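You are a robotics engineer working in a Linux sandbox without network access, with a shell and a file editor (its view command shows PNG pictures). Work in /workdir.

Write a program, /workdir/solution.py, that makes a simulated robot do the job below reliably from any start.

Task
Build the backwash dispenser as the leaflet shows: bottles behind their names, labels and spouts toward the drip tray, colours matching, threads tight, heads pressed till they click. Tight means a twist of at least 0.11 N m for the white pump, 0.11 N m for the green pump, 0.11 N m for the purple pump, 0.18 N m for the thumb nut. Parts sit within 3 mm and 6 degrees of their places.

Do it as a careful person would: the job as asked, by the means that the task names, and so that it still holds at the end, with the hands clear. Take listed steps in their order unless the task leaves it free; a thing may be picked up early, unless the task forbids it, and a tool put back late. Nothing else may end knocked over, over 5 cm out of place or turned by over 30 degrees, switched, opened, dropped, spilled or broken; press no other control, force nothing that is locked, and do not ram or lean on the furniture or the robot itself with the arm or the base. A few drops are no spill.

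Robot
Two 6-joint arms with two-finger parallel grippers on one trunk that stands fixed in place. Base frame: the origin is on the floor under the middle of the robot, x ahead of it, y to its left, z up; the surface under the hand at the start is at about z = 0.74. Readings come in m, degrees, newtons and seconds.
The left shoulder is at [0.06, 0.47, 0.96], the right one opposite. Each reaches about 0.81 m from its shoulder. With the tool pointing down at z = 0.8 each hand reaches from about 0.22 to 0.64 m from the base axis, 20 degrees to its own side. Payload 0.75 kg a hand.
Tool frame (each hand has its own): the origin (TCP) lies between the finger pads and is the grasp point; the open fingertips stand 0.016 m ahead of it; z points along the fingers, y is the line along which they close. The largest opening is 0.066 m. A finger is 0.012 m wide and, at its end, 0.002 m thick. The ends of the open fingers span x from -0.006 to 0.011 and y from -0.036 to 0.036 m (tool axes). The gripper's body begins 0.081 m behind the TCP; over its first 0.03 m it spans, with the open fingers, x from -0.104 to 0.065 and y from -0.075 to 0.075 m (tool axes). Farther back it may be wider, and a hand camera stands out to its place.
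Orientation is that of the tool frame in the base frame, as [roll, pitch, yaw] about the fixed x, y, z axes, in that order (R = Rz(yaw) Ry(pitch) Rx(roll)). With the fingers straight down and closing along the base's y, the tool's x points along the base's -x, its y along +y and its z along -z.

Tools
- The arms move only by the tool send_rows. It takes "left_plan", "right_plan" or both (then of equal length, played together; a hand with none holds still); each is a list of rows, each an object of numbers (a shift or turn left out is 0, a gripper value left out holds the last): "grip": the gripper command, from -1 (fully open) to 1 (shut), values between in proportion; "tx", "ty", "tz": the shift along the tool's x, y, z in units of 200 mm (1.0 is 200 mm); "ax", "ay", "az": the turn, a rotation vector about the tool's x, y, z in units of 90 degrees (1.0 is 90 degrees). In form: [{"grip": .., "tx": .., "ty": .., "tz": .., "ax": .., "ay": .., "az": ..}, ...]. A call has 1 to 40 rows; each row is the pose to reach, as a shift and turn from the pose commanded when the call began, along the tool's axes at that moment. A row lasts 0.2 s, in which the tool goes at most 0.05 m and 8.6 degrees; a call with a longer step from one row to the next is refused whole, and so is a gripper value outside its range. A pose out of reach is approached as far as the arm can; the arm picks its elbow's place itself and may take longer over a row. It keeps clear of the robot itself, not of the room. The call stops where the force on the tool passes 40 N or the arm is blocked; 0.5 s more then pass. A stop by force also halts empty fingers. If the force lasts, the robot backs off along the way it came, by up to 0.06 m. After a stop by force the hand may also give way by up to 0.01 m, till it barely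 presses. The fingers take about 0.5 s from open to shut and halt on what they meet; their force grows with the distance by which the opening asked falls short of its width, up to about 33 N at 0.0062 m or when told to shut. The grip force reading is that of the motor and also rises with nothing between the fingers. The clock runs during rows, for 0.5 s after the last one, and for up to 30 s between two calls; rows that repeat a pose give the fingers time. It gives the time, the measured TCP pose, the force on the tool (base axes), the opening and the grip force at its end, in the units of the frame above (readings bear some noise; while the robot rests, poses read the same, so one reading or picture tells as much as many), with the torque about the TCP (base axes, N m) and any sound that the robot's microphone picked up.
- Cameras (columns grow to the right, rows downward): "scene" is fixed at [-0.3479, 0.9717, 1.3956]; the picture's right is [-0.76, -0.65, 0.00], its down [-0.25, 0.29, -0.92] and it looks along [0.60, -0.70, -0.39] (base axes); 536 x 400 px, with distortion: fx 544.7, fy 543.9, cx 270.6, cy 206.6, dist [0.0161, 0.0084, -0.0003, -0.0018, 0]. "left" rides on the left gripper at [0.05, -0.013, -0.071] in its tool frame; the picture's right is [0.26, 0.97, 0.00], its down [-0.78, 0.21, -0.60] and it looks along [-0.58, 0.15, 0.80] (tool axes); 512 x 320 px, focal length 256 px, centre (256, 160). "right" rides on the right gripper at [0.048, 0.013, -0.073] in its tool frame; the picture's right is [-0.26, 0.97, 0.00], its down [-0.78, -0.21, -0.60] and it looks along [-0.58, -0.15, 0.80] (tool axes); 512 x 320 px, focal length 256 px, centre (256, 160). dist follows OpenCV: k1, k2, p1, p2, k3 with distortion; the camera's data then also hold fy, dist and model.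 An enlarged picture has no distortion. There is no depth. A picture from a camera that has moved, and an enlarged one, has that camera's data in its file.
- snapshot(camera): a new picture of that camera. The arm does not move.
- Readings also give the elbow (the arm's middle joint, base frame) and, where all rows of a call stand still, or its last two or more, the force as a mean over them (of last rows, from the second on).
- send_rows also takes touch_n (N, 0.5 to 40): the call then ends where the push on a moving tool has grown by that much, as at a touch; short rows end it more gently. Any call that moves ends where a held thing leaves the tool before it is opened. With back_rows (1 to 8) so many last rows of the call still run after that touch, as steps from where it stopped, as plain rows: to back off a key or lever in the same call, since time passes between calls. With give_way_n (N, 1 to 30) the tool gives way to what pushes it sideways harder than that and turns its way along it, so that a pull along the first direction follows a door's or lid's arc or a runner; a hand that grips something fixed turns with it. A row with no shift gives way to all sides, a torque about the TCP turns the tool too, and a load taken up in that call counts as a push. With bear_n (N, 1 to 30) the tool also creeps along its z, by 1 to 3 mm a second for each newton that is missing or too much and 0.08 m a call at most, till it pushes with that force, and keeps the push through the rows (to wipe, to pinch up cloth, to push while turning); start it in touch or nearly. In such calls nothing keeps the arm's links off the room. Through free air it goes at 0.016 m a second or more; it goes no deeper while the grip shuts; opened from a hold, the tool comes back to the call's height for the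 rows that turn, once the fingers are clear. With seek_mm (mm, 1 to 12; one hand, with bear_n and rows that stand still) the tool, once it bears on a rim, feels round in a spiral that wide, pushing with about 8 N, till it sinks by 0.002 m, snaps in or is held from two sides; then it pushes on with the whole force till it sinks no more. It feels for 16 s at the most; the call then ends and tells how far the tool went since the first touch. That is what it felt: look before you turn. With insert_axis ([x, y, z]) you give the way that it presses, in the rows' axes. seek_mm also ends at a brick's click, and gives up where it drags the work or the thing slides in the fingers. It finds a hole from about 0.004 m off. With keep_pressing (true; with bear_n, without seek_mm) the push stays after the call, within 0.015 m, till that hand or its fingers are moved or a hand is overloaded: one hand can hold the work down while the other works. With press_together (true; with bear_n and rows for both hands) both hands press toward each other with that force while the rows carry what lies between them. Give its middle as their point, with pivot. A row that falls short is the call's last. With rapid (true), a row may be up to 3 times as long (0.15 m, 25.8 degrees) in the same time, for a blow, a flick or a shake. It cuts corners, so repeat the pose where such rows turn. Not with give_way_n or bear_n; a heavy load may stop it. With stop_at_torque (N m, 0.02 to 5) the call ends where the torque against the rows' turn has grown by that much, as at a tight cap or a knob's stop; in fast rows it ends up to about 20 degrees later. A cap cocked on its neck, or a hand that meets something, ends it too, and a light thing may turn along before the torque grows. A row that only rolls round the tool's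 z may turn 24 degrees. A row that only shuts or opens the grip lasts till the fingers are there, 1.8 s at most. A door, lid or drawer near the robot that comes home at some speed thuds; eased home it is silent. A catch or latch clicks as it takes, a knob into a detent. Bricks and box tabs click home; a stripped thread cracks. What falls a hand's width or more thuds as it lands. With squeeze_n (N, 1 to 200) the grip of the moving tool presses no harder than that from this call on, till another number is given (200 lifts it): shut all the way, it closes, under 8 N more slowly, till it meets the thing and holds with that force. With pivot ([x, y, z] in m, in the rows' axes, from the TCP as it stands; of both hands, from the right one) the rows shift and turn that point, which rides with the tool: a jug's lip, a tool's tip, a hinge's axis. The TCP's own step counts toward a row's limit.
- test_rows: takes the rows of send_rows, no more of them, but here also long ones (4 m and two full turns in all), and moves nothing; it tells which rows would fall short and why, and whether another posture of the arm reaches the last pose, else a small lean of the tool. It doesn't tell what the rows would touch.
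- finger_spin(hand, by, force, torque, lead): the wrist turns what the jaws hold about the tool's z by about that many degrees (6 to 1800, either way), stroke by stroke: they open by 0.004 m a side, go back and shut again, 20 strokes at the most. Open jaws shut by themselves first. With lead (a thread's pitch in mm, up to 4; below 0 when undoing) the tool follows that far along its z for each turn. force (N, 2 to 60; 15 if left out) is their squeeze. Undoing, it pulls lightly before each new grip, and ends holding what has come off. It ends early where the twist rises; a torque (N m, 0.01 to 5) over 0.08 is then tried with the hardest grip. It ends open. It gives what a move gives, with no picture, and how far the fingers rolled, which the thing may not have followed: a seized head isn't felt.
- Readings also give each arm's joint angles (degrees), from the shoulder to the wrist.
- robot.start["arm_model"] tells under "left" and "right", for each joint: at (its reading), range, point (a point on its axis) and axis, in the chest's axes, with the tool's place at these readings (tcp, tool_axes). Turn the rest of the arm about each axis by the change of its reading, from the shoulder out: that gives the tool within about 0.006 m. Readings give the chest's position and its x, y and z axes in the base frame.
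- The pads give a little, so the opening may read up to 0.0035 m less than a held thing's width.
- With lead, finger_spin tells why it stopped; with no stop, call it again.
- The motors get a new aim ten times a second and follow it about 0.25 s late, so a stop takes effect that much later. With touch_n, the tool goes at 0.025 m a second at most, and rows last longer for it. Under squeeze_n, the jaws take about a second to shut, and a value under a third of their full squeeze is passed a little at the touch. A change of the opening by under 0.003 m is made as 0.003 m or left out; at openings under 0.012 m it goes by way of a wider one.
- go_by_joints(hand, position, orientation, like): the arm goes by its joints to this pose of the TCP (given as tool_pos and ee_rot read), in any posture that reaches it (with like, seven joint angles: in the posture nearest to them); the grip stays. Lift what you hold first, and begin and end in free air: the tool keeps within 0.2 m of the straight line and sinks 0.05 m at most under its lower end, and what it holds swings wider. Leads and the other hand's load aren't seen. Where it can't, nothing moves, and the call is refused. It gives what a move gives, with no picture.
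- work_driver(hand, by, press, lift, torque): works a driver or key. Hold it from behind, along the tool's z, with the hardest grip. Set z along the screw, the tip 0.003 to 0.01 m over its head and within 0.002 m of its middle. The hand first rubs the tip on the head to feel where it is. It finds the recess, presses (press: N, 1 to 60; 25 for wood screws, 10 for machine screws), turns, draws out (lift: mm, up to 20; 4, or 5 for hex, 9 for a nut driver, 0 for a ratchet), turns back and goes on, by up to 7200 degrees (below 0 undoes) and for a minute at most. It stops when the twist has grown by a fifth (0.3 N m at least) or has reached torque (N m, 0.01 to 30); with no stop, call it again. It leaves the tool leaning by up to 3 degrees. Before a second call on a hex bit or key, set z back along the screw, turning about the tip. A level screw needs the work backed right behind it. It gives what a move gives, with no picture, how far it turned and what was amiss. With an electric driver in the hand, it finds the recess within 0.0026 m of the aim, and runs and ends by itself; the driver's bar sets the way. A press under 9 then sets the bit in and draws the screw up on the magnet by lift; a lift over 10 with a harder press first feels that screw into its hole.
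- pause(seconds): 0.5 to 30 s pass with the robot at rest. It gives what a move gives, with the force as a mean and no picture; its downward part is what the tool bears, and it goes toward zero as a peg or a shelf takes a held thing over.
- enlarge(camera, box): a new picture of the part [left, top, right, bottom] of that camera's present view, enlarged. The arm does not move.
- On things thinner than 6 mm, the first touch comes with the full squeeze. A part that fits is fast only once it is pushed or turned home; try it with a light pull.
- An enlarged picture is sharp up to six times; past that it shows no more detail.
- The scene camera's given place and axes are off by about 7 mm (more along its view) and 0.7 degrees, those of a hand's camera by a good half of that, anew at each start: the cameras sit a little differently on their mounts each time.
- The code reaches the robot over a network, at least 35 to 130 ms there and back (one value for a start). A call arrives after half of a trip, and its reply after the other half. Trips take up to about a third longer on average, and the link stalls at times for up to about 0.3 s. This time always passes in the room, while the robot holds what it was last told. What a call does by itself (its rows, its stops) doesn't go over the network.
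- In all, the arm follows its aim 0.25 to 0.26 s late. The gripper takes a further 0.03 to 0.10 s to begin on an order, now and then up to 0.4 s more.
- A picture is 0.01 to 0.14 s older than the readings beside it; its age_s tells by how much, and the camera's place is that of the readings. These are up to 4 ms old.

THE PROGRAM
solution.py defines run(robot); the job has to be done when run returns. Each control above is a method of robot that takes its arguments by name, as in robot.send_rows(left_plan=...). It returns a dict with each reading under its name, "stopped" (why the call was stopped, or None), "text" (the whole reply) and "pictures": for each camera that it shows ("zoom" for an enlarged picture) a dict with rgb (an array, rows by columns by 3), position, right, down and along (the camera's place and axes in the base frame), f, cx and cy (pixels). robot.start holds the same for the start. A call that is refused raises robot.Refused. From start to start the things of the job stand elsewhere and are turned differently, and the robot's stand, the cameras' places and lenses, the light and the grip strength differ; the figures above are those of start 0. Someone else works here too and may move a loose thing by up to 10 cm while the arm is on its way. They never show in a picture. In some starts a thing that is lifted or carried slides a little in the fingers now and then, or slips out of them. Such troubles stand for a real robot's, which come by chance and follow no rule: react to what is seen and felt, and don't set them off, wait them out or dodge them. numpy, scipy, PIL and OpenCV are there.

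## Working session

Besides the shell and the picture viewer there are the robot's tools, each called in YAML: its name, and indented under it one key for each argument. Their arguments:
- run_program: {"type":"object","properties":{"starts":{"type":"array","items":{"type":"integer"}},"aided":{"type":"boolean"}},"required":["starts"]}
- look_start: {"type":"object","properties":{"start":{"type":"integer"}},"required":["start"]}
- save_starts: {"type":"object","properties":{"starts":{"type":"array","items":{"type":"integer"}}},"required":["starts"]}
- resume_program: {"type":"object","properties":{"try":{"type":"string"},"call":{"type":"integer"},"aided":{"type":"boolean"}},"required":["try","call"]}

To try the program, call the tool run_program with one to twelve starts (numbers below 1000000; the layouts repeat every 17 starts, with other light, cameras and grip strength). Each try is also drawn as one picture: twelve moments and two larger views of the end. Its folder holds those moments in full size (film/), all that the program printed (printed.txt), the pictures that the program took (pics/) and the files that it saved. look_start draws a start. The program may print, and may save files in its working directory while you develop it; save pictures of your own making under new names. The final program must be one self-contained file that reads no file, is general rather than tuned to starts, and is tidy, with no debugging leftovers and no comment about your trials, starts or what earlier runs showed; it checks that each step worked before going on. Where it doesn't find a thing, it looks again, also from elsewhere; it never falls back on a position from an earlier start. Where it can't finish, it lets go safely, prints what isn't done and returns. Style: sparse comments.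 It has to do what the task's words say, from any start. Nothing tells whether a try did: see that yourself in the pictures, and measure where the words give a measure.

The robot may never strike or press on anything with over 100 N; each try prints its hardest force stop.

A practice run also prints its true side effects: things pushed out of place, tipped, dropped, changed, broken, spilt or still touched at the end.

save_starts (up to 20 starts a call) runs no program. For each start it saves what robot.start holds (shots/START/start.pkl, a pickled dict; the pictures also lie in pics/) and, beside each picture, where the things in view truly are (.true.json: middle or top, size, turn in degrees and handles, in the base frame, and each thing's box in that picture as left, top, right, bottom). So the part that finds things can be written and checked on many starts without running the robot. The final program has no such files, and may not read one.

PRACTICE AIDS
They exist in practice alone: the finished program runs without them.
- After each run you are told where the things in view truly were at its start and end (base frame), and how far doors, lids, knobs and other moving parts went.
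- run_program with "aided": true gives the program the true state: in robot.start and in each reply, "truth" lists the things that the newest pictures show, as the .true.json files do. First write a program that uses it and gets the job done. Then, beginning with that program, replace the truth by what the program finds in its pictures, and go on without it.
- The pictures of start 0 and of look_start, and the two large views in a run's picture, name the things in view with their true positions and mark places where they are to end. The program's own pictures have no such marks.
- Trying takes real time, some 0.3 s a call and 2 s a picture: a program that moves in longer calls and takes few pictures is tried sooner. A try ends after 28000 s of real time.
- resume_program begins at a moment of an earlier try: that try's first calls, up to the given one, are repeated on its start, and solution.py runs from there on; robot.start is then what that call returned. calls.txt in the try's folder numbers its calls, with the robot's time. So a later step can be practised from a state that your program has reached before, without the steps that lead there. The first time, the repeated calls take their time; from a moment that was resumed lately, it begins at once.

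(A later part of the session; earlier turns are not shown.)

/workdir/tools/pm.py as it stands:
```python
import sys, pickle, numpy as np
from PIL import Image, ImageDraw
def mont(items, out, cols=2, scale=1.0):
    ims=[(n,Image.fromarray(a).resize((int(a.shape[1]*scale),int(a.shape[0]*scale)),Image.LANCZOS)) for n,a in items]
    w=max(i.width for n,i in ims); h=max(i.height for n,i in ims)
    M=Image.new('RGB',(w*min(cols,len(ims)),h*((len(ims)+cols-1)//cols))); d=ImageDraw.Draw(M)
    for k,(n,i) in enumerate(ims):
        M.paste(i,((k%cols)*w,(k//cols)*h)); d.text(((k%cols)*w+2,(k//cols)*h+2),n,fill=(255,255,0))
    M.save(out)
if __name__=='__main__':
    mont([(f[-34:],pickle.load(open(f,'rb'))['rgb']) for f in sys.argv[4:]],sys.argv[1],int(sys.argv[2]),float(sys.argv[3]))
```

```bash
cd /workdir && cat src/d_fit.py src/e_arm.py
```

```text
# ---------------------------------------------------------------- fitting shapes to pictures

TONE = np.log(np.arange(256, dtype=np.float32) + 30)


class Picture:
    def __init__(self, data, camera):
        self.rgb = np.array(data['rgb'], np.uint8)
        self.f, self.centre = data['f'], np.array([data['cx'], data['cy']]) - 0.5
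        self.size = np.array(self.rgb.shape[1::-1])
        self.camera = camera
        self.tone = cv2.GaussianBlur(TONE[self.rgb], (0, 0), 0.8)
        self.maps = {}

    def local(self, X):
        return apply(inv(self.camera.T), X)

    def project(self, X):
        c = self.local(X)
        return c[..., :2] / np.maximum(c[..., 2:], 1e-3) * self.f + self.centre

    def inside(self, u, margin=2):
        return ((u >= margin) & (u <= self.size - 1 - margin)).all(-1)

    def rays(self, u):
        d = (np.asarray(u, float) - self.centre) / self.f
        return np.concatenate([d, np.ones_like(d[..., :1])], -1) @ self.camera.T[:3, :3].T

    def lift(self, u, z):
        """The points at height z that are seen at the pixels u."""
        d, eye = self.rays(u), self.camera.p
        return eye + d * (z - eye[2]) / np.minimum(d[..., 2:], -1e-3)


def sample(image, u):
    u = u.astype(np.float32)
    return cv2.remap(image, u[..., 0], u[..., 1], cv2.INTER_LINEAR, borderMode=cv2.BORDER_REPLICATE)


def hidden(eye, X, bodies, own=None, grow=0.7 * MM):
    out = np.zeros(len(X), bool)
    length = norm(X - eye)
    d = (X - eye) / length[:, None]
    for body in bodies:
        c = body.middle - eye
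        near = ~out & (norm(d * np.clip(d @ c, 0, length)[:, None] - c) < body.shape.radius + grow)
        if near.any():
            W = inv(body.T)
            joined = own is not None and (body is own or body is own.parent)
            out[near] = body.shape.hides(apply(W, eye), apply(W, X[near]), -0.35 * MM if joined else grow)
    return out


def outline(pic, body, others=(), spacing=5.0, margin=3):
    """The visible edge samples of a body: points, picture normals, polarity, weight, curve."""
    E, T = body.shape.edges, body.T
    K = inv(pic.camera.T) @ T
    c = apply(K, E[:, :3])
    z = np.maximum(c[:, 2:], 1e-3)
    t = E[:, 3:6] @ K[:3, :3].T
    step = (t[:, :2] - c[:, :2] / z * t[:, 2:]) / z * pic.f * MM
    stride = 2 ** np.clip(np.round(np.log2(spacing / (norm(step) + 1e-6))), 0, 5)
    keep = (c[:, 2] > 0.02) & (E[:, 12] % stride == 0)
    E, stride, step = E[keep], stride[keep], step[keep]
    view = unit(inv(K)[:3, 3] - E[:, :3])
    side = unit(np.cross(E[:, 3:6], view))
    facing = (side * unit(E[:, 6:9])).sum(1)
    loose = norm(E[:, 6:9]) == 0
    side *= np.where(loose, np.sign(E[:, 9]), np.sign(facing))[:, None]
    local = E[:, :3] + side * np.abs(E[:, 9:10])
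    X = apply(T, local)
    u = pic.project(X)
    n = unit(step[:, ::-1] * (1, -1))
    n *= np.sign(((pic.project(apply(T, local + side * 1e-4)) - u) * n).sum(1))[:, None]
    corner = norm(E[:, 6:9]) > 1.2
    contour = ~corner | (np.abs(facing) > 0.7)
    keep = pic.inside(u, margin) & (contour | (E[:, 9] == 0)) & (np.abs((view * E[:, 3:6]).sum(1)) < 0.96)
    probe = apply(T, local + unit(E[:, 6:9]) * 0.42 * np.abs(E[:, 9:10]))
    keep[keep] = ~hidden(pic.camera.p, probe[keep], [body], body)
    keep[keep] = ~hidden(pic.camera.p, X[keep], [b for b in others if b is not body], body)
    weight = E[:, 11] * np.where(contour, 1, 0.5) * np.minimum(stride, 8) / 8
    return local[keep], n[keep], (E[:, 10] * contour)[keep], weight[keep], E[keep, 13].astype(int)


def edge_peaks(pic, u, n, pol, reach):
    """Offsets and strengths of the picture's edges along each normal."""
    k = np.arange(-reach - 2, reach + 3)
    line = u[:, None] + n[:, None] * k[:, None]
    along = (n[:, ::-1] * (1.5, -1.5))[:, None]
    tone = sum(sample(pic.tone, line + s * along) for s in (-1, 0, 1)) / 3
    g = (tone[:, 2:] - tone[:, :-2]) / 2
    m = np.sqrt((g * g).mean(2))
    a, b, c = m[:, :-2], m[:, 1:-1], m[:, 2:]
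    peak = (b > a) & (b >= c) & (g[:, 1:-1].sum(2) * pol[:, None] >= 0) & pic.inside(line[:, 2:-2], 1)
    offset = k[2:-2] + np.clip(0.5 * (a - c) / np.minimum(a - 2 * b + c, -1e-9), -0.5, 0.5)
    strength = peak * b * b / (b * b + 0.014 ** 2) * (0.6 + 0.4 * b / (b + 0.05))
    best = np.argsort(-strength * np.exp(-0.5 * (offset / reach) ** 2), axis=1)[:, :6]
    return np.take_along_axis(offset, best, 1), np.take_along_axis(strength, best, 1)


class Track:
    """The edges of one body in one picture, with the picture's edges near them."""

    def __init__(self, pic, body, others, reach):
        self.pic, self.body = pic, body
        self.local, self.n, pol, self.weight, self.curve = outline(pic, body, others)
        if len(self.local):
            X = apply(body.T, self.local)
            self.u = pic.project(X)
            self.scale = pic.f * MM / pic.local(X)[:, 2]
            pixels = int(np.clip(reach * np.median(self.scale), 4, 70))
            self.offset, self.strength = edge_peaks(pic, self.u, self.n, pol, pixels)

    def match(self, blur):
        X = apply(self.body.T, self.local)
        miss = self.offset - ((self.pic.project(X) - self.u) * self.n).sum(1)[:, None]
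        sigma = np.hypot(blur * self.scale, 0.6)
        w = self.strength * np.exp(-0.5 * (miss / sigma[:, None]) ** 2)
        total = w.sum(1) + 1e-9
        return X, (w * miss).sum(1) / total, total / (total + 0.15), sigma, w.max(1)

    def rows(self, nodes, blur):
        X, miss, trust, sigma, _ = self.match(blur)
        c = self.pic.local(X)
        g = np.c_[self.n, -(self.n * c[:, :2]).sum(1) / c[:, 2]] * self.pic.f / c[:, 2:]
        g = g @ self.pic.camera.T[:3, :3].T
        J = np.zeros((len(X), 6 * len(nodes)))
        for i, node in enumerate(nodes):
            sign = (node in self.body.chain()) - (node in self.pic.camera.chain())
            if sign:
                J[:, 6 * i:6 * i + 6] = sign * np.c_[g, np.cross(X - node.p, g)] @ reframe(node.T)
        return J, miss, trust * self.weight / sigma ** 2


class Fit:
    """Moves the free nodes (node: prior covariance) till the bodies' edges meet those in the pictures."""

    def __init__(self, pics, bodies, free, others=(), reach=4.0, priors=None):
        self.nodes = list(free)
        priors = {**{node: node.rel for node in free}, **(priors or {})}
        others = list(dict.fromkeys([*bodies, *others]))
        P = np.zeros((6 * len(free),) * 2)
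        for i, node in enumerate(free):
            P[6 * i:6 * i + 6, 6 * i:6 * i + 6] = np.linalg.inv(free[node])
        self.H = P
        for span, blurs in ((reach, np.geomspace(reach / 2, 0.4, 7)), (1.5, (0.4, 0.3, 0.2, 0.2, 0.2))):
            tracks = [Track(pic, body, others, span) for pic in pics for body in bodies]
            self.tracks = [t for t in tracks if len(t.local)]
            for blur in blurs if free else ():
                H = P.copy()
                b = P @ np.concatenate([twist(inv(node.rel) @ priors[node]) for node in free])
                for track in self.tracks:
                    J, miss, w = track.rows(self.nodes, blur)
                    w = w * max(1, blur / 0.4) ** 2
                    H += J.T @ (J * w[:, None])
                    b += J.T @ (w * miss)
                for node, d in zip(free, np.linalg.solve(H, b).reshape(-1, 6)):
                    node.rel = node.rel @ untwist(d)
                self.H = H
        self.seen, self.found = {}, {}
        for track in self.tracks:
            hit = np.minimum(track.match(0.35)[4] / 0.4, 1)
            self.seen[track.body] = self.seen.get(track.body, 0) + track.weight.sum()
            self.found[track.body] = self.found.get(track.body, 0) + track.weight @ hit

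    def score(self, body):
        """The share of the body's visible edges that the pictures bear out."""
        return self.found.get(body, 0) / (self.seen.get(body, 0) + 1.0)

    def cov(self, node):
        i = 6 * self.nodes.index(node)
        return np.linalg.inv(self.H)[i:i + 6, i:i + 6]


def edge_maps(pic, level):
    """How strongly each place of the reduced picture shows an edge: 16 signed, then 8 unsigned directions."""
    if level not in pic.maps:
        tone = pic.tone
        if level > 1:
            tone = cv2.resize(tone, None, fx=1 / level, fy=1 / level, interpolation=cv2.INTER_AREA)
        g = (cv2.Sobel(tone, cv2.CV_32F, 1, 0) + 1j * cv2.Sobel(tone, cv2.CV_32F, 0, 1)) / 8
        g = np.take_along_axis(g, np.abs(g).argmax(2)[..., None], 2)[..., 0]
        m = np.abs(g) + 1e-9
        strength = m * m / (m * m + 0.025 ** 2) * (0.6 + 0.4 * m / (m + 0.08))
        maps = [strength * np.maximum((g * np.exp(-1j * np.pi * k / 8)).real / m, 0) ** 8 for k in range(16)]
        maps += [np.maximum(maps[k], maps[k + 8]) for k in range(8)]
        cross = cv2.getStructuringElement(cv2.MORPH_CROSS, (3, 3))
        pic.maps[level] = np.array([cv2.GaussianBlur(cv2.dilate(m.astype(np.float32), cross), (0, 0), 0.7)
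                                    for m in maps])
    return pic.maps[level]


def search(pic, body, poses, reach, others=(), grain=2.0, keep=4, on_table=True):
    """Slides the body's outline, in each pose, over the picture; gives the best poses with their scores."""
    home, found = body.rel, []
    scale = pic.f * MM / max(pic.local(apply(poses[0], body.shape.middle))[2], 0.03)
    level = 2 ** int(np.clip(np.round(np.log2(grain * scale / 1.5)), 0, 4))
    R = int(reach * scale / level) + 1
    maps = np.pad(edge_maps(pic, level), ((0, 0), (2 * R + 1,) * 2, (2 * R + 1,) * 2), constant_values=0.2)
    for T in poses:
        body.T = T
        local, n, pol, weight, _ = outline(pic, body, others, 4.0 * level, -R * level)
        if len(local) < 6:
            continue
        u = np.round((pic.project(apply(T, local)) + 0.5) / level - 0.5).astype(int) + R + 1
        k = np.round(np.arctan2(n[:, 1], n[:, 0]) * 8 / np.pi).astype(int)
        k = np.where(pol == 0, 16 + k % 8, (k + 8 * (pol < 0)) % 16)
        total = np.zeros((2 * R + 1,) * 2, np.float32)
        for (x, y), j, w in zip(u, k, weight):
            total += np.float32(w) * maps[j, y:y + 2 * R + 1, x:x + 2 * R + 1]
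        total /= weight.sum() + 1.0
        tops = np.argwhere(total >= ndimage.maximum_filter(total, 5))
        for y, x in tops[np.argsort(-total[tuple(tops.T)])[:keep]]:
            to = pic.project(body.middle) + (np.array([x, y]) - R) * level
            if on_table:
                to = pic.lift(to, body.middle[2])
            else:
                to = pic.camera.p + pic.rays(to) * pic.local(body.middle)[2]
            found.append((total[y, x], shift(*to - body.middle) @ T))
    body.rel = home
    best, ends = [], np.array([body.shape.lo, body.shape.hi])
    for score, T in sorted(found, key=lambda f: -f[0]):
        if len(best) < keep and all(norm(apply(T, ends) - apply(B, ends)).max() > 3 * grain * MM for _, B in best):
            best.append((score, T))
    return best



# ---------------------------------------------------------------- arms

UPPER, ELBOW_SET, FOREARM, HAND = 0.3, 0.06, 0.3, 0.2
FLANGE = np.array([[0, 0, 1.0], [0, 1, 0], [-1, 0, 0]])
DOWN = frame(np.diag([-1.0, 1, -1]))
PLAY = np.array([0.3, 0.65, 0.42, 0.1, 0.18, 0.28])     # degrees by which friction holds each joint back
WIDEST = 66


class Trouble(Exception):
    pass


def pointing(azimuth, tilt, roll=0.0):
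    return turn(EZ, azimuth) @ turn(EY, -tilt) @ DOWN @ turn(EZ, roll)


def strain(Q):
    """How awkward postures are; infinite where the arm should not go."""
    waist, shoulder, elbow, roll, bend, spin = np.moveaxis(Q, -1, 0)
    ok = ((abs(waist) < 85) & (shoulder > -50) & (shoulder < 67) & (elbow > 33) & (elbow < 150)
          & (abs(roll) < 171) & (bend > 9) & (bend < 122) & (abs(spin) < 171))
    excess = [(shoulder - 55) / 7, (62 - elbow) / 14, (elbow - 130) / 12, (abs(roll) - 140) / 16,
              (30 - bend) / 9, (bend - 105) / 9, (abs(spin) - 145) / 13]
    return np.where(ok, (np.maximum(excess, 0) ** 2).sum(0), np.inf)


class Arm:
    def __init__(self, link, name):
        self.link, self.name, self.side = link, name, 1 if name == 'left' else -1
        self.shoulder = np.array([0.06, 0.47 * self.side, 0]) + link.reading['chest position']
        self.errors = np.zeros(9)
        self.fix = np.zeros(6)
        self.hand = Node(np.eye(4))
        self.fingers = Node(np.eye(4), self.hand)
        self.held = None
        self.update()
        start = link.robot.start['pictures'][name]
        axes = Rotation.from_matrix(np.c_[start['right'], start['down'], start['along']]).as_matrix()
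        self.camera = Node(inv(self.read) @ frame(axes, start['position']), self.hand)
        self.command = self.read
        self.bias, self.taut = np.zeros(6), np.zeros(6)

    def __repr__(self):
        return self.name

    def fk(self, q):
        A = turn(EZ, q[0]) @ turn(EY, q[1])
        F = shift(*self.shoulder) @ A @ shift(ELBOW_SET, 0, UPPER) @ turn(EY, q[2] - 90) @ shift(FOREARM)
        return F @ turn(EX, q[3]) @ turn(EY, q[4]) @ turn(EX, q[5]) @ frame(FLANGE, (HAND, 0, 0))

    def ik(self, T):
        w = T[..., :3, 3] - HAND * T[..., :3, 2] - self.shoulder
        upper, d = np.hypot(UPPER, ELBOW_SET), norm(w)
        waist, rise = np.arctan2(w[..., 1], w[..., 0]), np.arcsin(w[..., 2] / d)
        lift = np.arccos(np.clip((upper ** 2 + d * d - FOREARM ** 2) / (2 * upper * d), -1, 1))
        pitch = np.arccos(np.clip((FOREARM ** 2 + d * d - upper ** 2) / (2 * FOREARM * d), -1, 1)) - rise
        shoulder = np.arctan2(UPPER, ELBOW_SET) - rise - lift
        x, y, z = np.moveaxis(T[..., :3, :3] @ FLANGE.T, (-2, -1), (0, 1))
        x, y = x * np.cos(waist) + y * np.sin(waist), y * np.cos(waist) - x * np.sin(waist)
        x, z = x * np.cos(pitch) - z * np.sin(pitch), z * np.cos(pitch) + x * np.sin(pitch)
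        return np.stack([waist, shoulder, pitch - shoulder + np.pi / 2, np.arctan2(y[0], -z[0]),
                         np.arccos(np.clip(x[0], -1, 1)), np.arctan2(x[1], x[2])], -1) / DEG

    def offsets(self, q, errors=None):
        """How far the joints truly are from their readings."""
        e = self.errors if errors is None else errors
        a = np.moveaxis(q, -1, 0) * DEG
        pitch = a[1] + a[2] - np.pi / 2
        droop = np.cos(pitch) * np.cos(a[4]) * np.cos(a[3]) - np.sin(pitch) * np.sin(a[4])
        return e[:6] + np.stack([0 * pitch, e[6] * (np.sin(a[1] + 0.2) - 0.6), e[7] * (np.cos(pitch) - 0.85),
                                 -e[8] * np.cos(pitch) * np.sin(a[4]) * np.sin(a[3]), e[8] * droop, 0 * pitch], -1)

    def pose(self, q):
        T = self.fk(q + self.offsets(q))
        return frame(rot(self.fix[3:]) @ T[:3, :3], T[:3, 3] + self.fix[:3])

    def joints(self, T):
        """The joint readings at which the hand truly is at T."""
        T = np.array(T)
        T[..., :3, :3] = rot(-self.fix[3:]) @ T[..., :3, :3]
        T[..., :3, 3] -= self.fix[:3]
        q = self.ik(T)
        return q - self.offsets(q - self.offsets(q))

    def model(self):
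        return self.fk(self.q + self.offsets(self.q))

    def trust_sight(self):
        T, M = self.hand.rel, self.model()
        self.fix = np.r_[T[:3, 3] - M[:3, 3], rvec(T[:3, :3] @ M[:3, :3].T)]

    def trust_joints(self):
        self.fix = np.zeros(6)
        self.update()

    def update(self):
        def get(key):
            return np.array(self.link.reading[f'{self.name}_{key}'], float)
        self.read = frame(Rotation.from_euler('xyz', get('ee_rot'), degrees=True).as_matrix(), get('tool_pos'))
        self.q = self.ik(self.read)
        self.flipped = get('joint angles')[5] < 0
        self.gap, self.force, self.torque = get('finger_gap') / MM, get('contact_force'), get('wrist_torque')
        self.hand.rel = self.pose(self.q)
        self.fingers.shape = finger_shape(round(float(self.gap)), 0.8)

    def send(self, poses, gap=None, **options):
        """Plays commanded poses; gives the reason if the robot stopped short."""
        for i in range(0, len(poses), 40):
            rows = [dict(zip(('tx', 'ty', 'tz', 'ax', 'ay', 'az'),
                             (twist(inv(self.command) @ T) / np.repeat([0.2, np.pi / 2], 3)).round(7).tolist()))
                    for T in poses[i:i + 40]]
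            if gap is not None:
                rows[0]['grip'] = float(np.clip(1 - 2 * gap / WIDEST, -1, 1))
            stopped = self.link.call('send_rows', **{self.name + '_plan': rows}, **options)['stopped']
            self.command = self.read if stopped else poses[i:i + 40][-1]
            if stopped:
                self.taut = np.zeros(6)
                return stopped

    def grip(self, gap, squeeze=200, rows=1):
        self.send([self.command] * rows, gap, squeeze_n=squeeze)

    def follow(self, way, speed=1.0, free=True, rest=0, **options):
        """Goes through joint readings, leading each joint by what friction and weight take off it."""
        aims, last = [self.ik(self.command)], self.q
        for q in way:
            self.taut = np.clip(self.taut + (q - last) / 0.12, -1, 1)
            aims.append(q + self.bias + self.taut * PLAY)
            last = q
        aims = np.array(aims)
        s = np.linspace(0, len(way), 4 * len(way) + int(np.abs(np.diff(aims, axis=0)).sum() / 3) + 1)

        def at(s):
            return [self.fk(q) for q in np.array([np.interp(s, range(len(aims)), a) for a in aims.T]).T]
        fine = at(s)
        steps = np.array([twist(inv(A) @ B) for A, B in zip(fine, fine[1:])])
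        time = np.r_[0, np.cumsum(np.maximum(norm(steps[:, :3]) / 0.04, norm(steps[:, 3:]) / (7.5 * DEG)))]
        n = int(time[-1] / speed) + 1
        pace = np.r_[0.35, 0.7, np.ones(n - 2), 0.7, 0.35] if n > 3 else np.ones(n)
        poses = at(np.interp(np.cumsum(pace) / pace.sum() * time[-1], time, s))
        stopped = self.send(poses[:-1] + [fine[-1]] * (1 + rest), **options)
        if free and not stopped:
            self.bias = np.clip(aims[-1] - self.q - self.taut * PLAY, -4, 4)
        return stopped

    def line(self, A, B):
        d = twist(inv(A) @ B)
        n = int(max(norm(d[:3]) / 0.008, norm(d[3:]) / (4 * DEG))) + 1
        return self.joints([between(A, B, s) for s in np.arange(1, n + 1) / n])

    def slide(self, T, speed=0.25, **options):
        way = self.line(self.hand.T, T)
        if np.abs(np.diff(np.vstack([self.q, way]), axis=0)).max() > 45 or way[:, 2].min() < 20:
            raise Trouble(f'the {self.name} arm cannot get there')
        return self.follow(way, speed, **options)

    def miss(self, T, point):
        """What takes the hand to T: the shift of a point of it and a turn, in the room's axes."""
        H = self.hand.T
        return np.r_[apply(T, point) - apply(H, point), rvec(T[:3, :3] @ H[:3, :3].T)]

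    def settle(self, T, mm=(0.7, 0.7, 1.5), degrees=(1.0, 1.0, 1.0), point=(0, 0, 0), tries=10):
        """Edges up to T in free air, sparing joints that would first have to take up their play."""
        scale = np.r_[np.ones(3) * mm * MM, np.ones(3) * degrees * DEG]
        for _ in range(tries):
            miss = self.miss(T, point) / scale
            if np.abs(miss).max() < 1:
                return True
            J = np.array([self.miss(self.pose(self.q + 0.01 * d), point) / scale / 0.01 for d in np.eye(6)]).T
            best = None
            for use in itertools.product((0, 1), repeat=3):
                use = np.r_[use, 1, 1, 1]
                A = J * use
                step = np.linalg.solve(A.T @ A + 0.02 * np.eye(6), A.T @ miss)
                doubt = use * (0.05 + 0.15 * PLAY * (1 - self.taut * np.sign(step)))
                cost = ((miss - A @ step) ** 2).sum() + ((J * doubt) ** 2).sum()
                if best is None or cost < best[0]:
                    best = cost, step
            if self.follow([self.q + best[1]]):
                break
        return np.abs(self.miss(T, point) / scale).max() < 1

    def picture(self, box=None):
        if box is None:
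            data = self.link.call('snapshot', camera=self.name)['pictures'][self.name]
        else:
            data = self.link.call('enlarge', camera=self.name, box=[int(v) for v in box])['pictures']['zoom']
        return Picture(data, self.camera)

    def enlarge(self, wide, X, most=4.0):
        """A closer picture of the points X, in a list; none if they fill the wide one."""
        u = np.clip(wide.project(X), 0, wide.size)
        share = max((np.ptp(u, axis=0) / wide.size).max() + 0.06, 1 / most)
        if share > 0.75:
            return []
        half = share * wide.size / 2
        middle = np.clip((u.min(0) + u.max(0)) / 2, half, wide.size - half)
        return [self.picture([*middle - half, *middle + half])]


class Link:
    def __init__(self, robot):
        self.robot, self.reading, self.heard = robot, dict(robot.start), ''
        self.arms = [Arm(self, 'left'), Arm(self, 'right')]

    def call(self, name, **arguments):
        try:
            reply = getattr(self.robot, name)(**arguments)
        except self.robot.Refused as refusal:
            raise Trouble(f'{name} was refused: {refusal}')
        self.reading.update({key: value for key, value in reply.items() if key != 'pictures'})
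        self.heard += str(reply.get('sound') or '')
        for arm in self.arms:
            arm.update()
        return reply
```

```bash
cd /workdir && cat src/g_plan.py tools/common.py tools/fake.py tools/pmodels.py tools/v.py
```

```text
# ---------------------------------------------------------------- planning

PAD = 3.5       # mm from the TCP to the middle of the pads, along the tool's x


def pinch(point, R, depth):
    return shift(*np.array(point) * MM) @ R @ shift(-PAD * MM, 0, -depth * MM)


@functools.lru_cache
def grasps(kind):
    """Hand poses in the part's frame, with the widths held and the costs."""
    out = []
    if kind in ('bottle', 'nut', 'head', 'pump'):
        z, width, depth, most = dict(bottle=(112, 24.6, 4, 75), nut=(12, 27, 9, 60), head=(13, 25.6, 8, 60),
                                     pump=(11, 33.4, 7, 105))[kind]
        for azimuth, tilt in itertools.product(range(0, 360, 10), np.arange(-most, most + 1, 7.5)):
            out.append((pinch((0, 0, z), pointing(azimuth, tilt), depth), width, 0))
    else:
        z, width, depth, places = dict(tray=(13, 46, 10, (0, 25, 50, 75)), grid=(23, 14, 8, (35,)),
                                       bar=(4, 42, 8, (0, 35, 70, 100))) [kind]
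        for y, azimuth, tilt in itertools.product({*places, *np.negative(places)}, (90, -90), range(-55, 56, 5)):
            out.append((pinch((0, y, z), pointing(azimuth, tilt), depth), width, (y / 55) ** 2))
    return [np.array(column) for column in zip(*out)]


def tilt_of(T):
    return np.arccos(np.clip(T[..., 2, 2], -1, 1)) / DEG


def opening(width):
    return int(min(width + 18, WIDEST))


class Space:
    """The things that a hand has to keep clear of."""

    def __init__(self, bodies, bounds):
        self.X = np.vstack([apply(b.T, b.shape.points) for b in bodies]).astype(np.float32)
        self.X = self.X[self.X[:, 2] > TABLE + 3 * MM]
        self.bounds, self.known = bounds, {}

    def room(self, shape, T, far=0.03):
        """The shape's distance from things and walls, and its height over the table, in mm."""
        C = apply(T, shape.corners)
        lo, hi = C.min(0), C.max(0)
        X = self.X[self.X[:, 2] > lo[2] - far]
        X = (X[((X > lo - far) & (X < hi + far)).all(1)] - T[:3, 3]) @ T[:3, :3]
        X = X[((X > shape.lo - far) & (X < shape.hi + far)).all(1)]
        d = min(shape.distance(X).min() if len(X) else far, far, lo[1] - self.bounds[0], self.bounds[1] - hi[1])
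        return d / MM, (lo[2] - TABLE) / MM

    def hand_room(self, arm, T, gap):
        key = (arm.side, gap, (T[:3] * 2000).round().astype(int).tobytes())
            things, table = self.room(hand_shape(gap, arm.side), T)
            self.known[key] = min(things, table + 3)

    def way_out(self, arm, T, gap, length=0.055):
        """The cost of the best straight way between T and free air, and its far end."""
        best = np.inf, None
        here = self.hand_room(arm, T, gap)
        for up in (0.0, 1.0, 5.0) if here > 1 else ():
            way = [shift(*unit(up * EZ - T[:3, 2]) * length * s) @ T for s in (0.15, 0.35, 0.65, 1)]
            cost = strain(arm.joints(way)).max() / 2 + 0.02 * up
            if cost < best[0]:
                room = min(here, *[self.hand_room(arm, W, gap) - 1.5 * i for i, W in enumerate(way)])
                cost += (max(8 - room, 0) / 3.5) ** 2 if room > 1 else np.inf
                if cost < best[0]:
                    best = cost, way[-1]
                if room >= min(here, 8):
                    break
        return best

    def travel_room(self, arm, q, gap):
        T = arm.pose(q)
        room = min(self.room(hand_shape(gap, arm.side), T))
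        wrist = T[:3, 3] - HAND * T[:3, 2]
        room = min(room, (min(wrist[0], T[0, 3] - 0.04) - 0.12) / MM)
        if arm.held:
            P = T @ arm.held.rel
            room = min(room, *self.room(arm.held.shape, P))
            if arm.held.kind == 'bottle' and tilt_of(P) > tilt_of(arm.held.T) + 30:
                return -np.inf
        return room

    def route(self, arm, goal, gap):
        """Joint postures that lead from where the arm is to the goal through free air."""
        ends = [(arm.pose(q)[:3, 3], self.travel_room(arm, q, gap)) for q in (arm.q, goal)]

        def clear(a, b):
            n = int(np.abs((b - a) / (1.5, 1.5, 2, 4, 4, 6)).max()) + 1
            for s in sorted(range(1, n + 1), key=lambda i: -(i & -i)):
                q = a + (b - a) * s / n
                p = arm.pose(q)[:3, 3]
                need = min(25, *[room - 2 + 0.2 * norm(p - end) / MM for end, room in ends])
                if self.travel_room(arm, q, gap) < need:
                    return False
            return True

        def raised(q, height):
            T = arm.pose(q)
            inward = unit((arm.shoulder - T[:3, 3]) * (1, 1, 0))
            Q = arm.joints([shift(*height * EZ + back * inward) @ T for back in (0, 0.03, 0.06, 0.1, 0.15)])
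            cost = strain(Q) + 0.3 * np.arange(5) + np.abs(Q - q).max(1) / 60
            return Q[cost.argmin()] if cost.min() < np.inf else q - (0, 110 * height, 0, 0, 0, 0)

        def ways():
            yield [goal]
            for height in (0.04, 0.08, 0.13, 0.2):
                top = max(ends[0][0][2], ends[1][0][2]) + height - 0.04
                yield [raised((arm.q + goal) / 2, height), goal]
                a, b = raised(arm.q, top - ends[0][0][2]), raised(goal, top - ends[1][0][2])
                yield [a, b, goal]
                yield [a, raised((a + b) / 2, 0.06), b, goal]
            chance = np.random.default_rng(0)
            for _ in range(400):
                a, b = [raised(q, chance.uniform(0.02, 0.2)) + chance.normal(0, 3, 6) for q in (arm.q, goal)]
                middle = (a + b) / 2 + chance.normal(0, (10, 15, 15, 30, 25, 30))
                if strain(np.array([a, middle, b])).max() < np.inf:
                    yield [a, middle, b, goal]

        for way in ways():
            if all(clear(a, b) for a, b in zip([arm.q] + way, way)):
                return way
        raise Trouble(f'the {arm.name} arm finds no free way')


class Move:
    def __init__(self, cost, arm, grasp, width, goal):
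        self.cost, self.arm, self.grasp, self.width, self.goal = cost, arm, grasp, width, goal


class Planner:
    """Chooses arms and grasps that take a part to one of its goal poses, by way of the table if need be."""

    def __init__(self, arms, part, space):
        self.arms, self.part, self.space = arms, part, space
        G, width, cost = grasps(part.kind)
        ok = np.array([hand_shape(opening(w), 1).distance(apply(inv(g), part.shape.points)).min() > 3 * MM and
                       finger_shape(round(w + 4)).distance(apply(inv(g), part.shape.points)).min() > 0.5 * MM
                       for g, w in zip(G, width)])
        self.G, self.width, self.cost = G[ok], width[ok], cost[ok]

    def reach(self, arm, poses, rise):
        """Cost of each grasp at each pose, and up to some height over it, for the arm alone."""
        H = np.array(poses)[:, None] @ self.G
        lean = 180 - tilt_of(H)
        cost = (lean / 50) ** 2 + (H[..., 2, 1] / 0.2) ** 2
        corners = np.array([(-109, 0, -80), (68, 0, -69), (0, 80, -66), (0, -80, -66)]) * MM
        ok = (lean < 95) & (np.abs(H[..., 2, 1]) < 0.45) & ((H[..., 2, :3] @ corners.T).min(-1) + H[..., 2, 3] > TABLE)
        Q = arm.joints([shift(z=s * rise) @ H[ok] for s in (0, 0.5, 1)])
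        cost[~ok] = np.inf
        cost[ok] += strain(Q).max(0) + np.where(np.ptp(Q, axis=0).max(1) < 70, 0, np.inf)
        return cost

    def crowding(self, arm, pose, i):
        return self.space.way_out(arm, pose @ self.G[i], opening(self.width[i]))[0]

    def table(self, starts, goals, rise):
        """Lower bounds on the cost, by arm, start, goal and grasp."""
        return np.array([self.reach(arm, starts, 0.04)[:, None] + self.reach(arm, goals, rise) + self.cost
                         for arm in self.arms])

    def direct(self, start, goals, rise, limit=np.inf, extra=0.0):
        bound = self.table([start], goals, rise)[:, 0] + np.reshape(extra, (-1, 1))
        best = None
        for k in np.argsort(bound, axis=None)[:3000]:
            a, g, i = np.unravel_index(k, bound.shape)
            cost = bound[a, g, i]
            if cost >= limit:
                break
            cost += self.crowding(self.arms[a], start, i)
            if cost < limit:
                cost += self.crowding(self.arms[a], goals[g], i)
            if cost < limit:
                best, limit = Move(cost, self.arms[a], self.G[i], self.width[i], goals[g]), cost - 0.2
        return best

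    def relay(self, start, stops, extra, goals, rise, limit=np.inf):
        """The first of two moves, to the best of the stops on the table."""
        at_stop = np.array([self.reach(arm, stops, 0.04) for arm in self.arms])
        ends = [np.array([self.reach(arm, poses, height).min(0) + self.cost for arm in self.arms])
                for poses, height in (([start], 0.04), (goals, rise))]
        for (a, arm), i in itertools.product(enumerate(self.arms), range(len(self.G))):
            if ends[0][a, i] < np.inf:
                ends[0][a, i] += self.crowding(arm, start, i)
        first, second = [(at_stop + end[:, None]).min((0, 2)) for end in ends]
        bound, best = first + second + extra, None
        for tried, k in enumerate(np.argsort(bound)[:150]):
            if bound[k] >= limit or (best and tried > 25):
                break
            there = self.direct(start, [stops[k]], 0.04, limit - extra[k] - second[k])
            on = there and self.direct(stops[k], goals, rise, limit - extra[k] - there.cost)
            if on:
                best, best.then = there, on
                best.cost += on.cost + extra[k]
                limit = best.cost - 0.2
        return best
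import pickle, glob, sys, os, time
sys.path.insert(0,'/workdir/tools')
from pm import mont
def load(*names):
    g = sys._getframe(1).f_globals
    for n in names:
        for f in sorted(glob.glob('/workdir/src/%s_*.py' % n)):
            exec(compile(open(f).read(), f, 'exec'), g)
    exec(compile(open('/workdir/tools/viz.py').read(), 'viz', 'exec'), g)
import json
class FakeRobot:
    class Refused(Exception): pass
    def __init__(s, n): s.start = pickle.load(open('/workdir/shots/%d/start.pkl' % n, 'rb'))
def truth_of(n):
    T = {}
    for f in glob.glob('/workdir/shots/%d/pics/*.true.json' % n):
        for t in json.load(open(f))['things']: T[t['name'], tuple(t['centre'])] = t
    for rec in pickle.load(open('/workdir/tools/views.pkl', 'rb')):
        if rec['dir'].endswith('start%d' % n):
            for t in rec['truth']:
                if 'nut' in t['name'] or t['name'] not in [k[0] for k in T]: T[t['name'], tuple(t['centre'])] = t
    return list(T.values())
def stand(s, h, row, pitch, pin, wall, rim, t0, t1, ty, trim, n0, n1, nw, py, pr, sh, sr):
    s.block(pm(76), pm(146), (0, h), 0.8, pol=1)
    for y in (-pitch, 0, pitch):
        s.rect((n0, n1), pm(nw, y), h + 0.2, pol=-1)
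    for x, y, z in [(pm(pin, row), pm(pin, y), rim) for y in (-pitch, 0, pitch)] + [((t0, t1), pm(ty), trim)]:
        walls(s, x, y, (h, z), wall, 0.3)
    for y in (-py, py):
        s.drum(h, sh, pr, at=(row, y)); s.ring(sh, pr, (row, y), 1)
        s.drum(sh, 126, sr, at=(row, y)); s.ring(128, sr - 0.8, (row, y), 1)
def walls(s, x, y, z, wall, weight):
    X, Y = (x[0] - wall, x[1] + wall), (y[0] - wall, y[1] + wall)
    for i in (0, 1):
        s.box((x[i], X[i]), Y, z); s.box(X, (y[i], Y[i]), z)
    s.rect(x, y, z[1], weight=weight); s.rect(X, Y, z[1], weight=weight)
def bottle(s, w, h, r, nr, tr, mr, lw, l0, l1, sh, fr, tw):
    s.hull([(a * x, b * y, z) for a in (-1, 1) for b in (-1, 1) for v, z in ((w, 0), (w, sh), (tw, h)) for x, y in ((v, v - 3), (v - 3, v))])
    s.uprights(pm(w), pm(w), (3, sh), r); s.rect(pm(w), pm(w), 0, -1, fr, trim=6); s.rect(pm(w), pm(w), sh, 1, 0.8, trim=6); s.rect(pm(tw), pm(tw), h, 1, 0.8, trim=5)
    s.drum(h, 110, nr); s.drum(110, 124, tr); s.ring(124, tr, up=1); s.ring(124, mr, pol=1)
    for k in (-1, 1):
        s.edge((-w, k * lw, l0), (-w, k * lw, l1), (0, k, 0), pol=-1)
        z = l1 if k > 0 else l0
        s.edge((-w, -lw, z), (-w, lw, z), (0, 0, k), pol=-1)
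def bar(s, w, l, h, pitch, hr, py, sr):
    s.block(pm(w), pm(l), (0, h))
    for y, r in ((-pitch, hr), (0, hr), (pitch, hr), (-py, sr), (py, sr)): s.ring(h, r, (0, y))
def tray(s, w, l, h, wall, r):
    s.rect(pm(w), pm(l), h, 1, r, 1, trim=3); s.rect(pm(w), pm(l), 0, -1, r, 1, 0.5, 3); s.box(pm(w), pm(l), (0, 2.5))
    for k in (-1, 1):
        s.box((k * w, k * (w - wall)), pm(l), (0, h)); s.box(pm(w), (k * l, k * (l - wall)), (0, h))
    s.rect(pm(w - wall), pm(l - wall), h - 0.3, weight=0.3)
def grid(s, w, l, h, rw, tx, ty, tc, th, r):
    s.box(pm(w), pm(l), (0, h)); s.rect(pm(w), pm(l), h, 1)
    for k in (-1, 1):
        s.block(pm(tx), pm(ty, k * tc), (h, th), r, pol=1, weight=2.0, foot=0.3)
    gap = (2 * w - 6 * rw) / 5
    for i in range(5):
        x = -w + rw + i * (gap + rw)
        s.rect((x, x + gap), pm(l - 3), h, weight=0.15)
def nut(s, r, z0, ch, hub, hole):
    s.drum(z0, 17 - ch, r); s.drum(0, z0, hub, outline=0); s.ring(17, r, up=1, radius=ch); s.ring(z0, r, up=-1, weight=0.7); s.ring(17, hole, weight=2.0)
def head(s, r, z0, br, sr, sz, sl, ex, ez, ch):
    s.drum(z0, 19, r); s.drum(0, z0, br); s.ring(19, r, up=1, radius=ch); s.ring(z0, r, up=-1, weight=0.4); s.ring(0, br, up=-1)
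    s.rod((-12.5, 0, sz), (-sl, 0, sz), sr); s.rod((-sl, 0, sz), (-ex, 0, ez), sr)
def pump(s, r, h, ch, br, bh, sr, top, yr, y0, y1, tr, ir):
    s.drum(0, h - ch, r); s.ring(h, r, up=1, radius=ch); s.ring(0, r, up=-1); s.ring(0, ir, weight=0.3)
    s.drum(h, bh, br); s.ring(bh, br, up=1); s.drum(bh, top - 1, sr); s.ring(top, sr, up=1, radius=0.7)
    s.drum(y0, 0, yr); s.drum(y1, y0, tr, yr); s.drum(top - 139 + tr, y1, tr); s.ring(top - 139, tr, up=-1, radius=1.5)
def holder(s, w, l, b, uw, u0, u1, t0, hp, hr):
    s.block(pm(w), pm(l), (0, b), weight=0.6)
    s.block(pm(uw), pm(u1), (t0, 113))
    for k in (-1, 1):
        y = sorted((k * u0, k * u1)); s.box(pm(uw), y, (b, t0)); s.uprights(pm(uw), y, (b, t0))
    for y in (-hp, 0, hp): s.ring(113, hr, (0, y))
PAR = dict(
 stand=dict(h=8, row=36.5, pitch=70, pin=27.2, wall=2.5, rim=16, t0=-49, t1=-1, ty=106.5, trim=14, n0=-72, n1=-56, nw=31, py=129, pr=6, sh=108, sr=3),
 bottle=dict(w=26, h=96, r=4.5, nr=12, tr=12.3, mr=9.3, lw=18, l0=18, l1=80),
 bar=dict(w=21, l=144, h=8, pitch=70, hr=14, py=129, sr=3.7),
 tray=dict(w=23, l=105, h=18, wall=2.5, r=1.0),
 grid=dict(w=19, l=101, h=12, rw=3.3, tx=6, ty=11, tc=35, th=30, r=2),
 nut=dict(r=13.2, z0=5, ch=1.0, hub=7.5, hole=3),
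 head=dict(r=13, z0=14, br=11, sr=3, sz=15, sl=37, ex=44, ez=11, ch=1.2),
 pump=dict(r=16.7, h=20, ch=1.5, br=6.5, bh=29, sr=3.7, top=39, yr=7.5, y0=-22, y1=-32, tr=2.5, ir=13),
 holder=dict(w=35, l=95, b=8, uw=20, u0=85, u1=93, t0=105, hp=55, hr=9))
if os.path.exists('/workdir/tools/par.pkl'): PAR.update(pickle.load(open('/workdir/tools/par.pkl', 'rb')))
def make(k):
    s = PShape(); globals()[k](s, **PAR[k]); return s.done()
def kind_of(name):
    for k in ('holder', 'head', 'pump', 'stand', 'bottle', 'tray', 'grid', 'nut'):
        if k in name: return k
    return 'bar' if name == 'locking bar' else None
def true_pose(t):
    k = kind_of(t['name']); T = flat(*t['centre'][:2], t['foot_top_z'][0], t['yaw'] + 90)
    return T @ shift(0.0165) if k == 'head' else T
import sys,pickle,numpy as np,glob
sys.path.insert(0,'tools')
from pm import mont
g=float(sys.argv[3])
fs=[f for a in sys.argv[4:] for f in sorted(glob.glob(a))]
mont([(f[5:],(255*(pickle.load(open(f,'rb'))['rgb']/255.)**(1/g)).astype(np.uint8)) for f in fs],'tmp/a.png',int(sys.argv[1]),float(sys.argv[2]))
```

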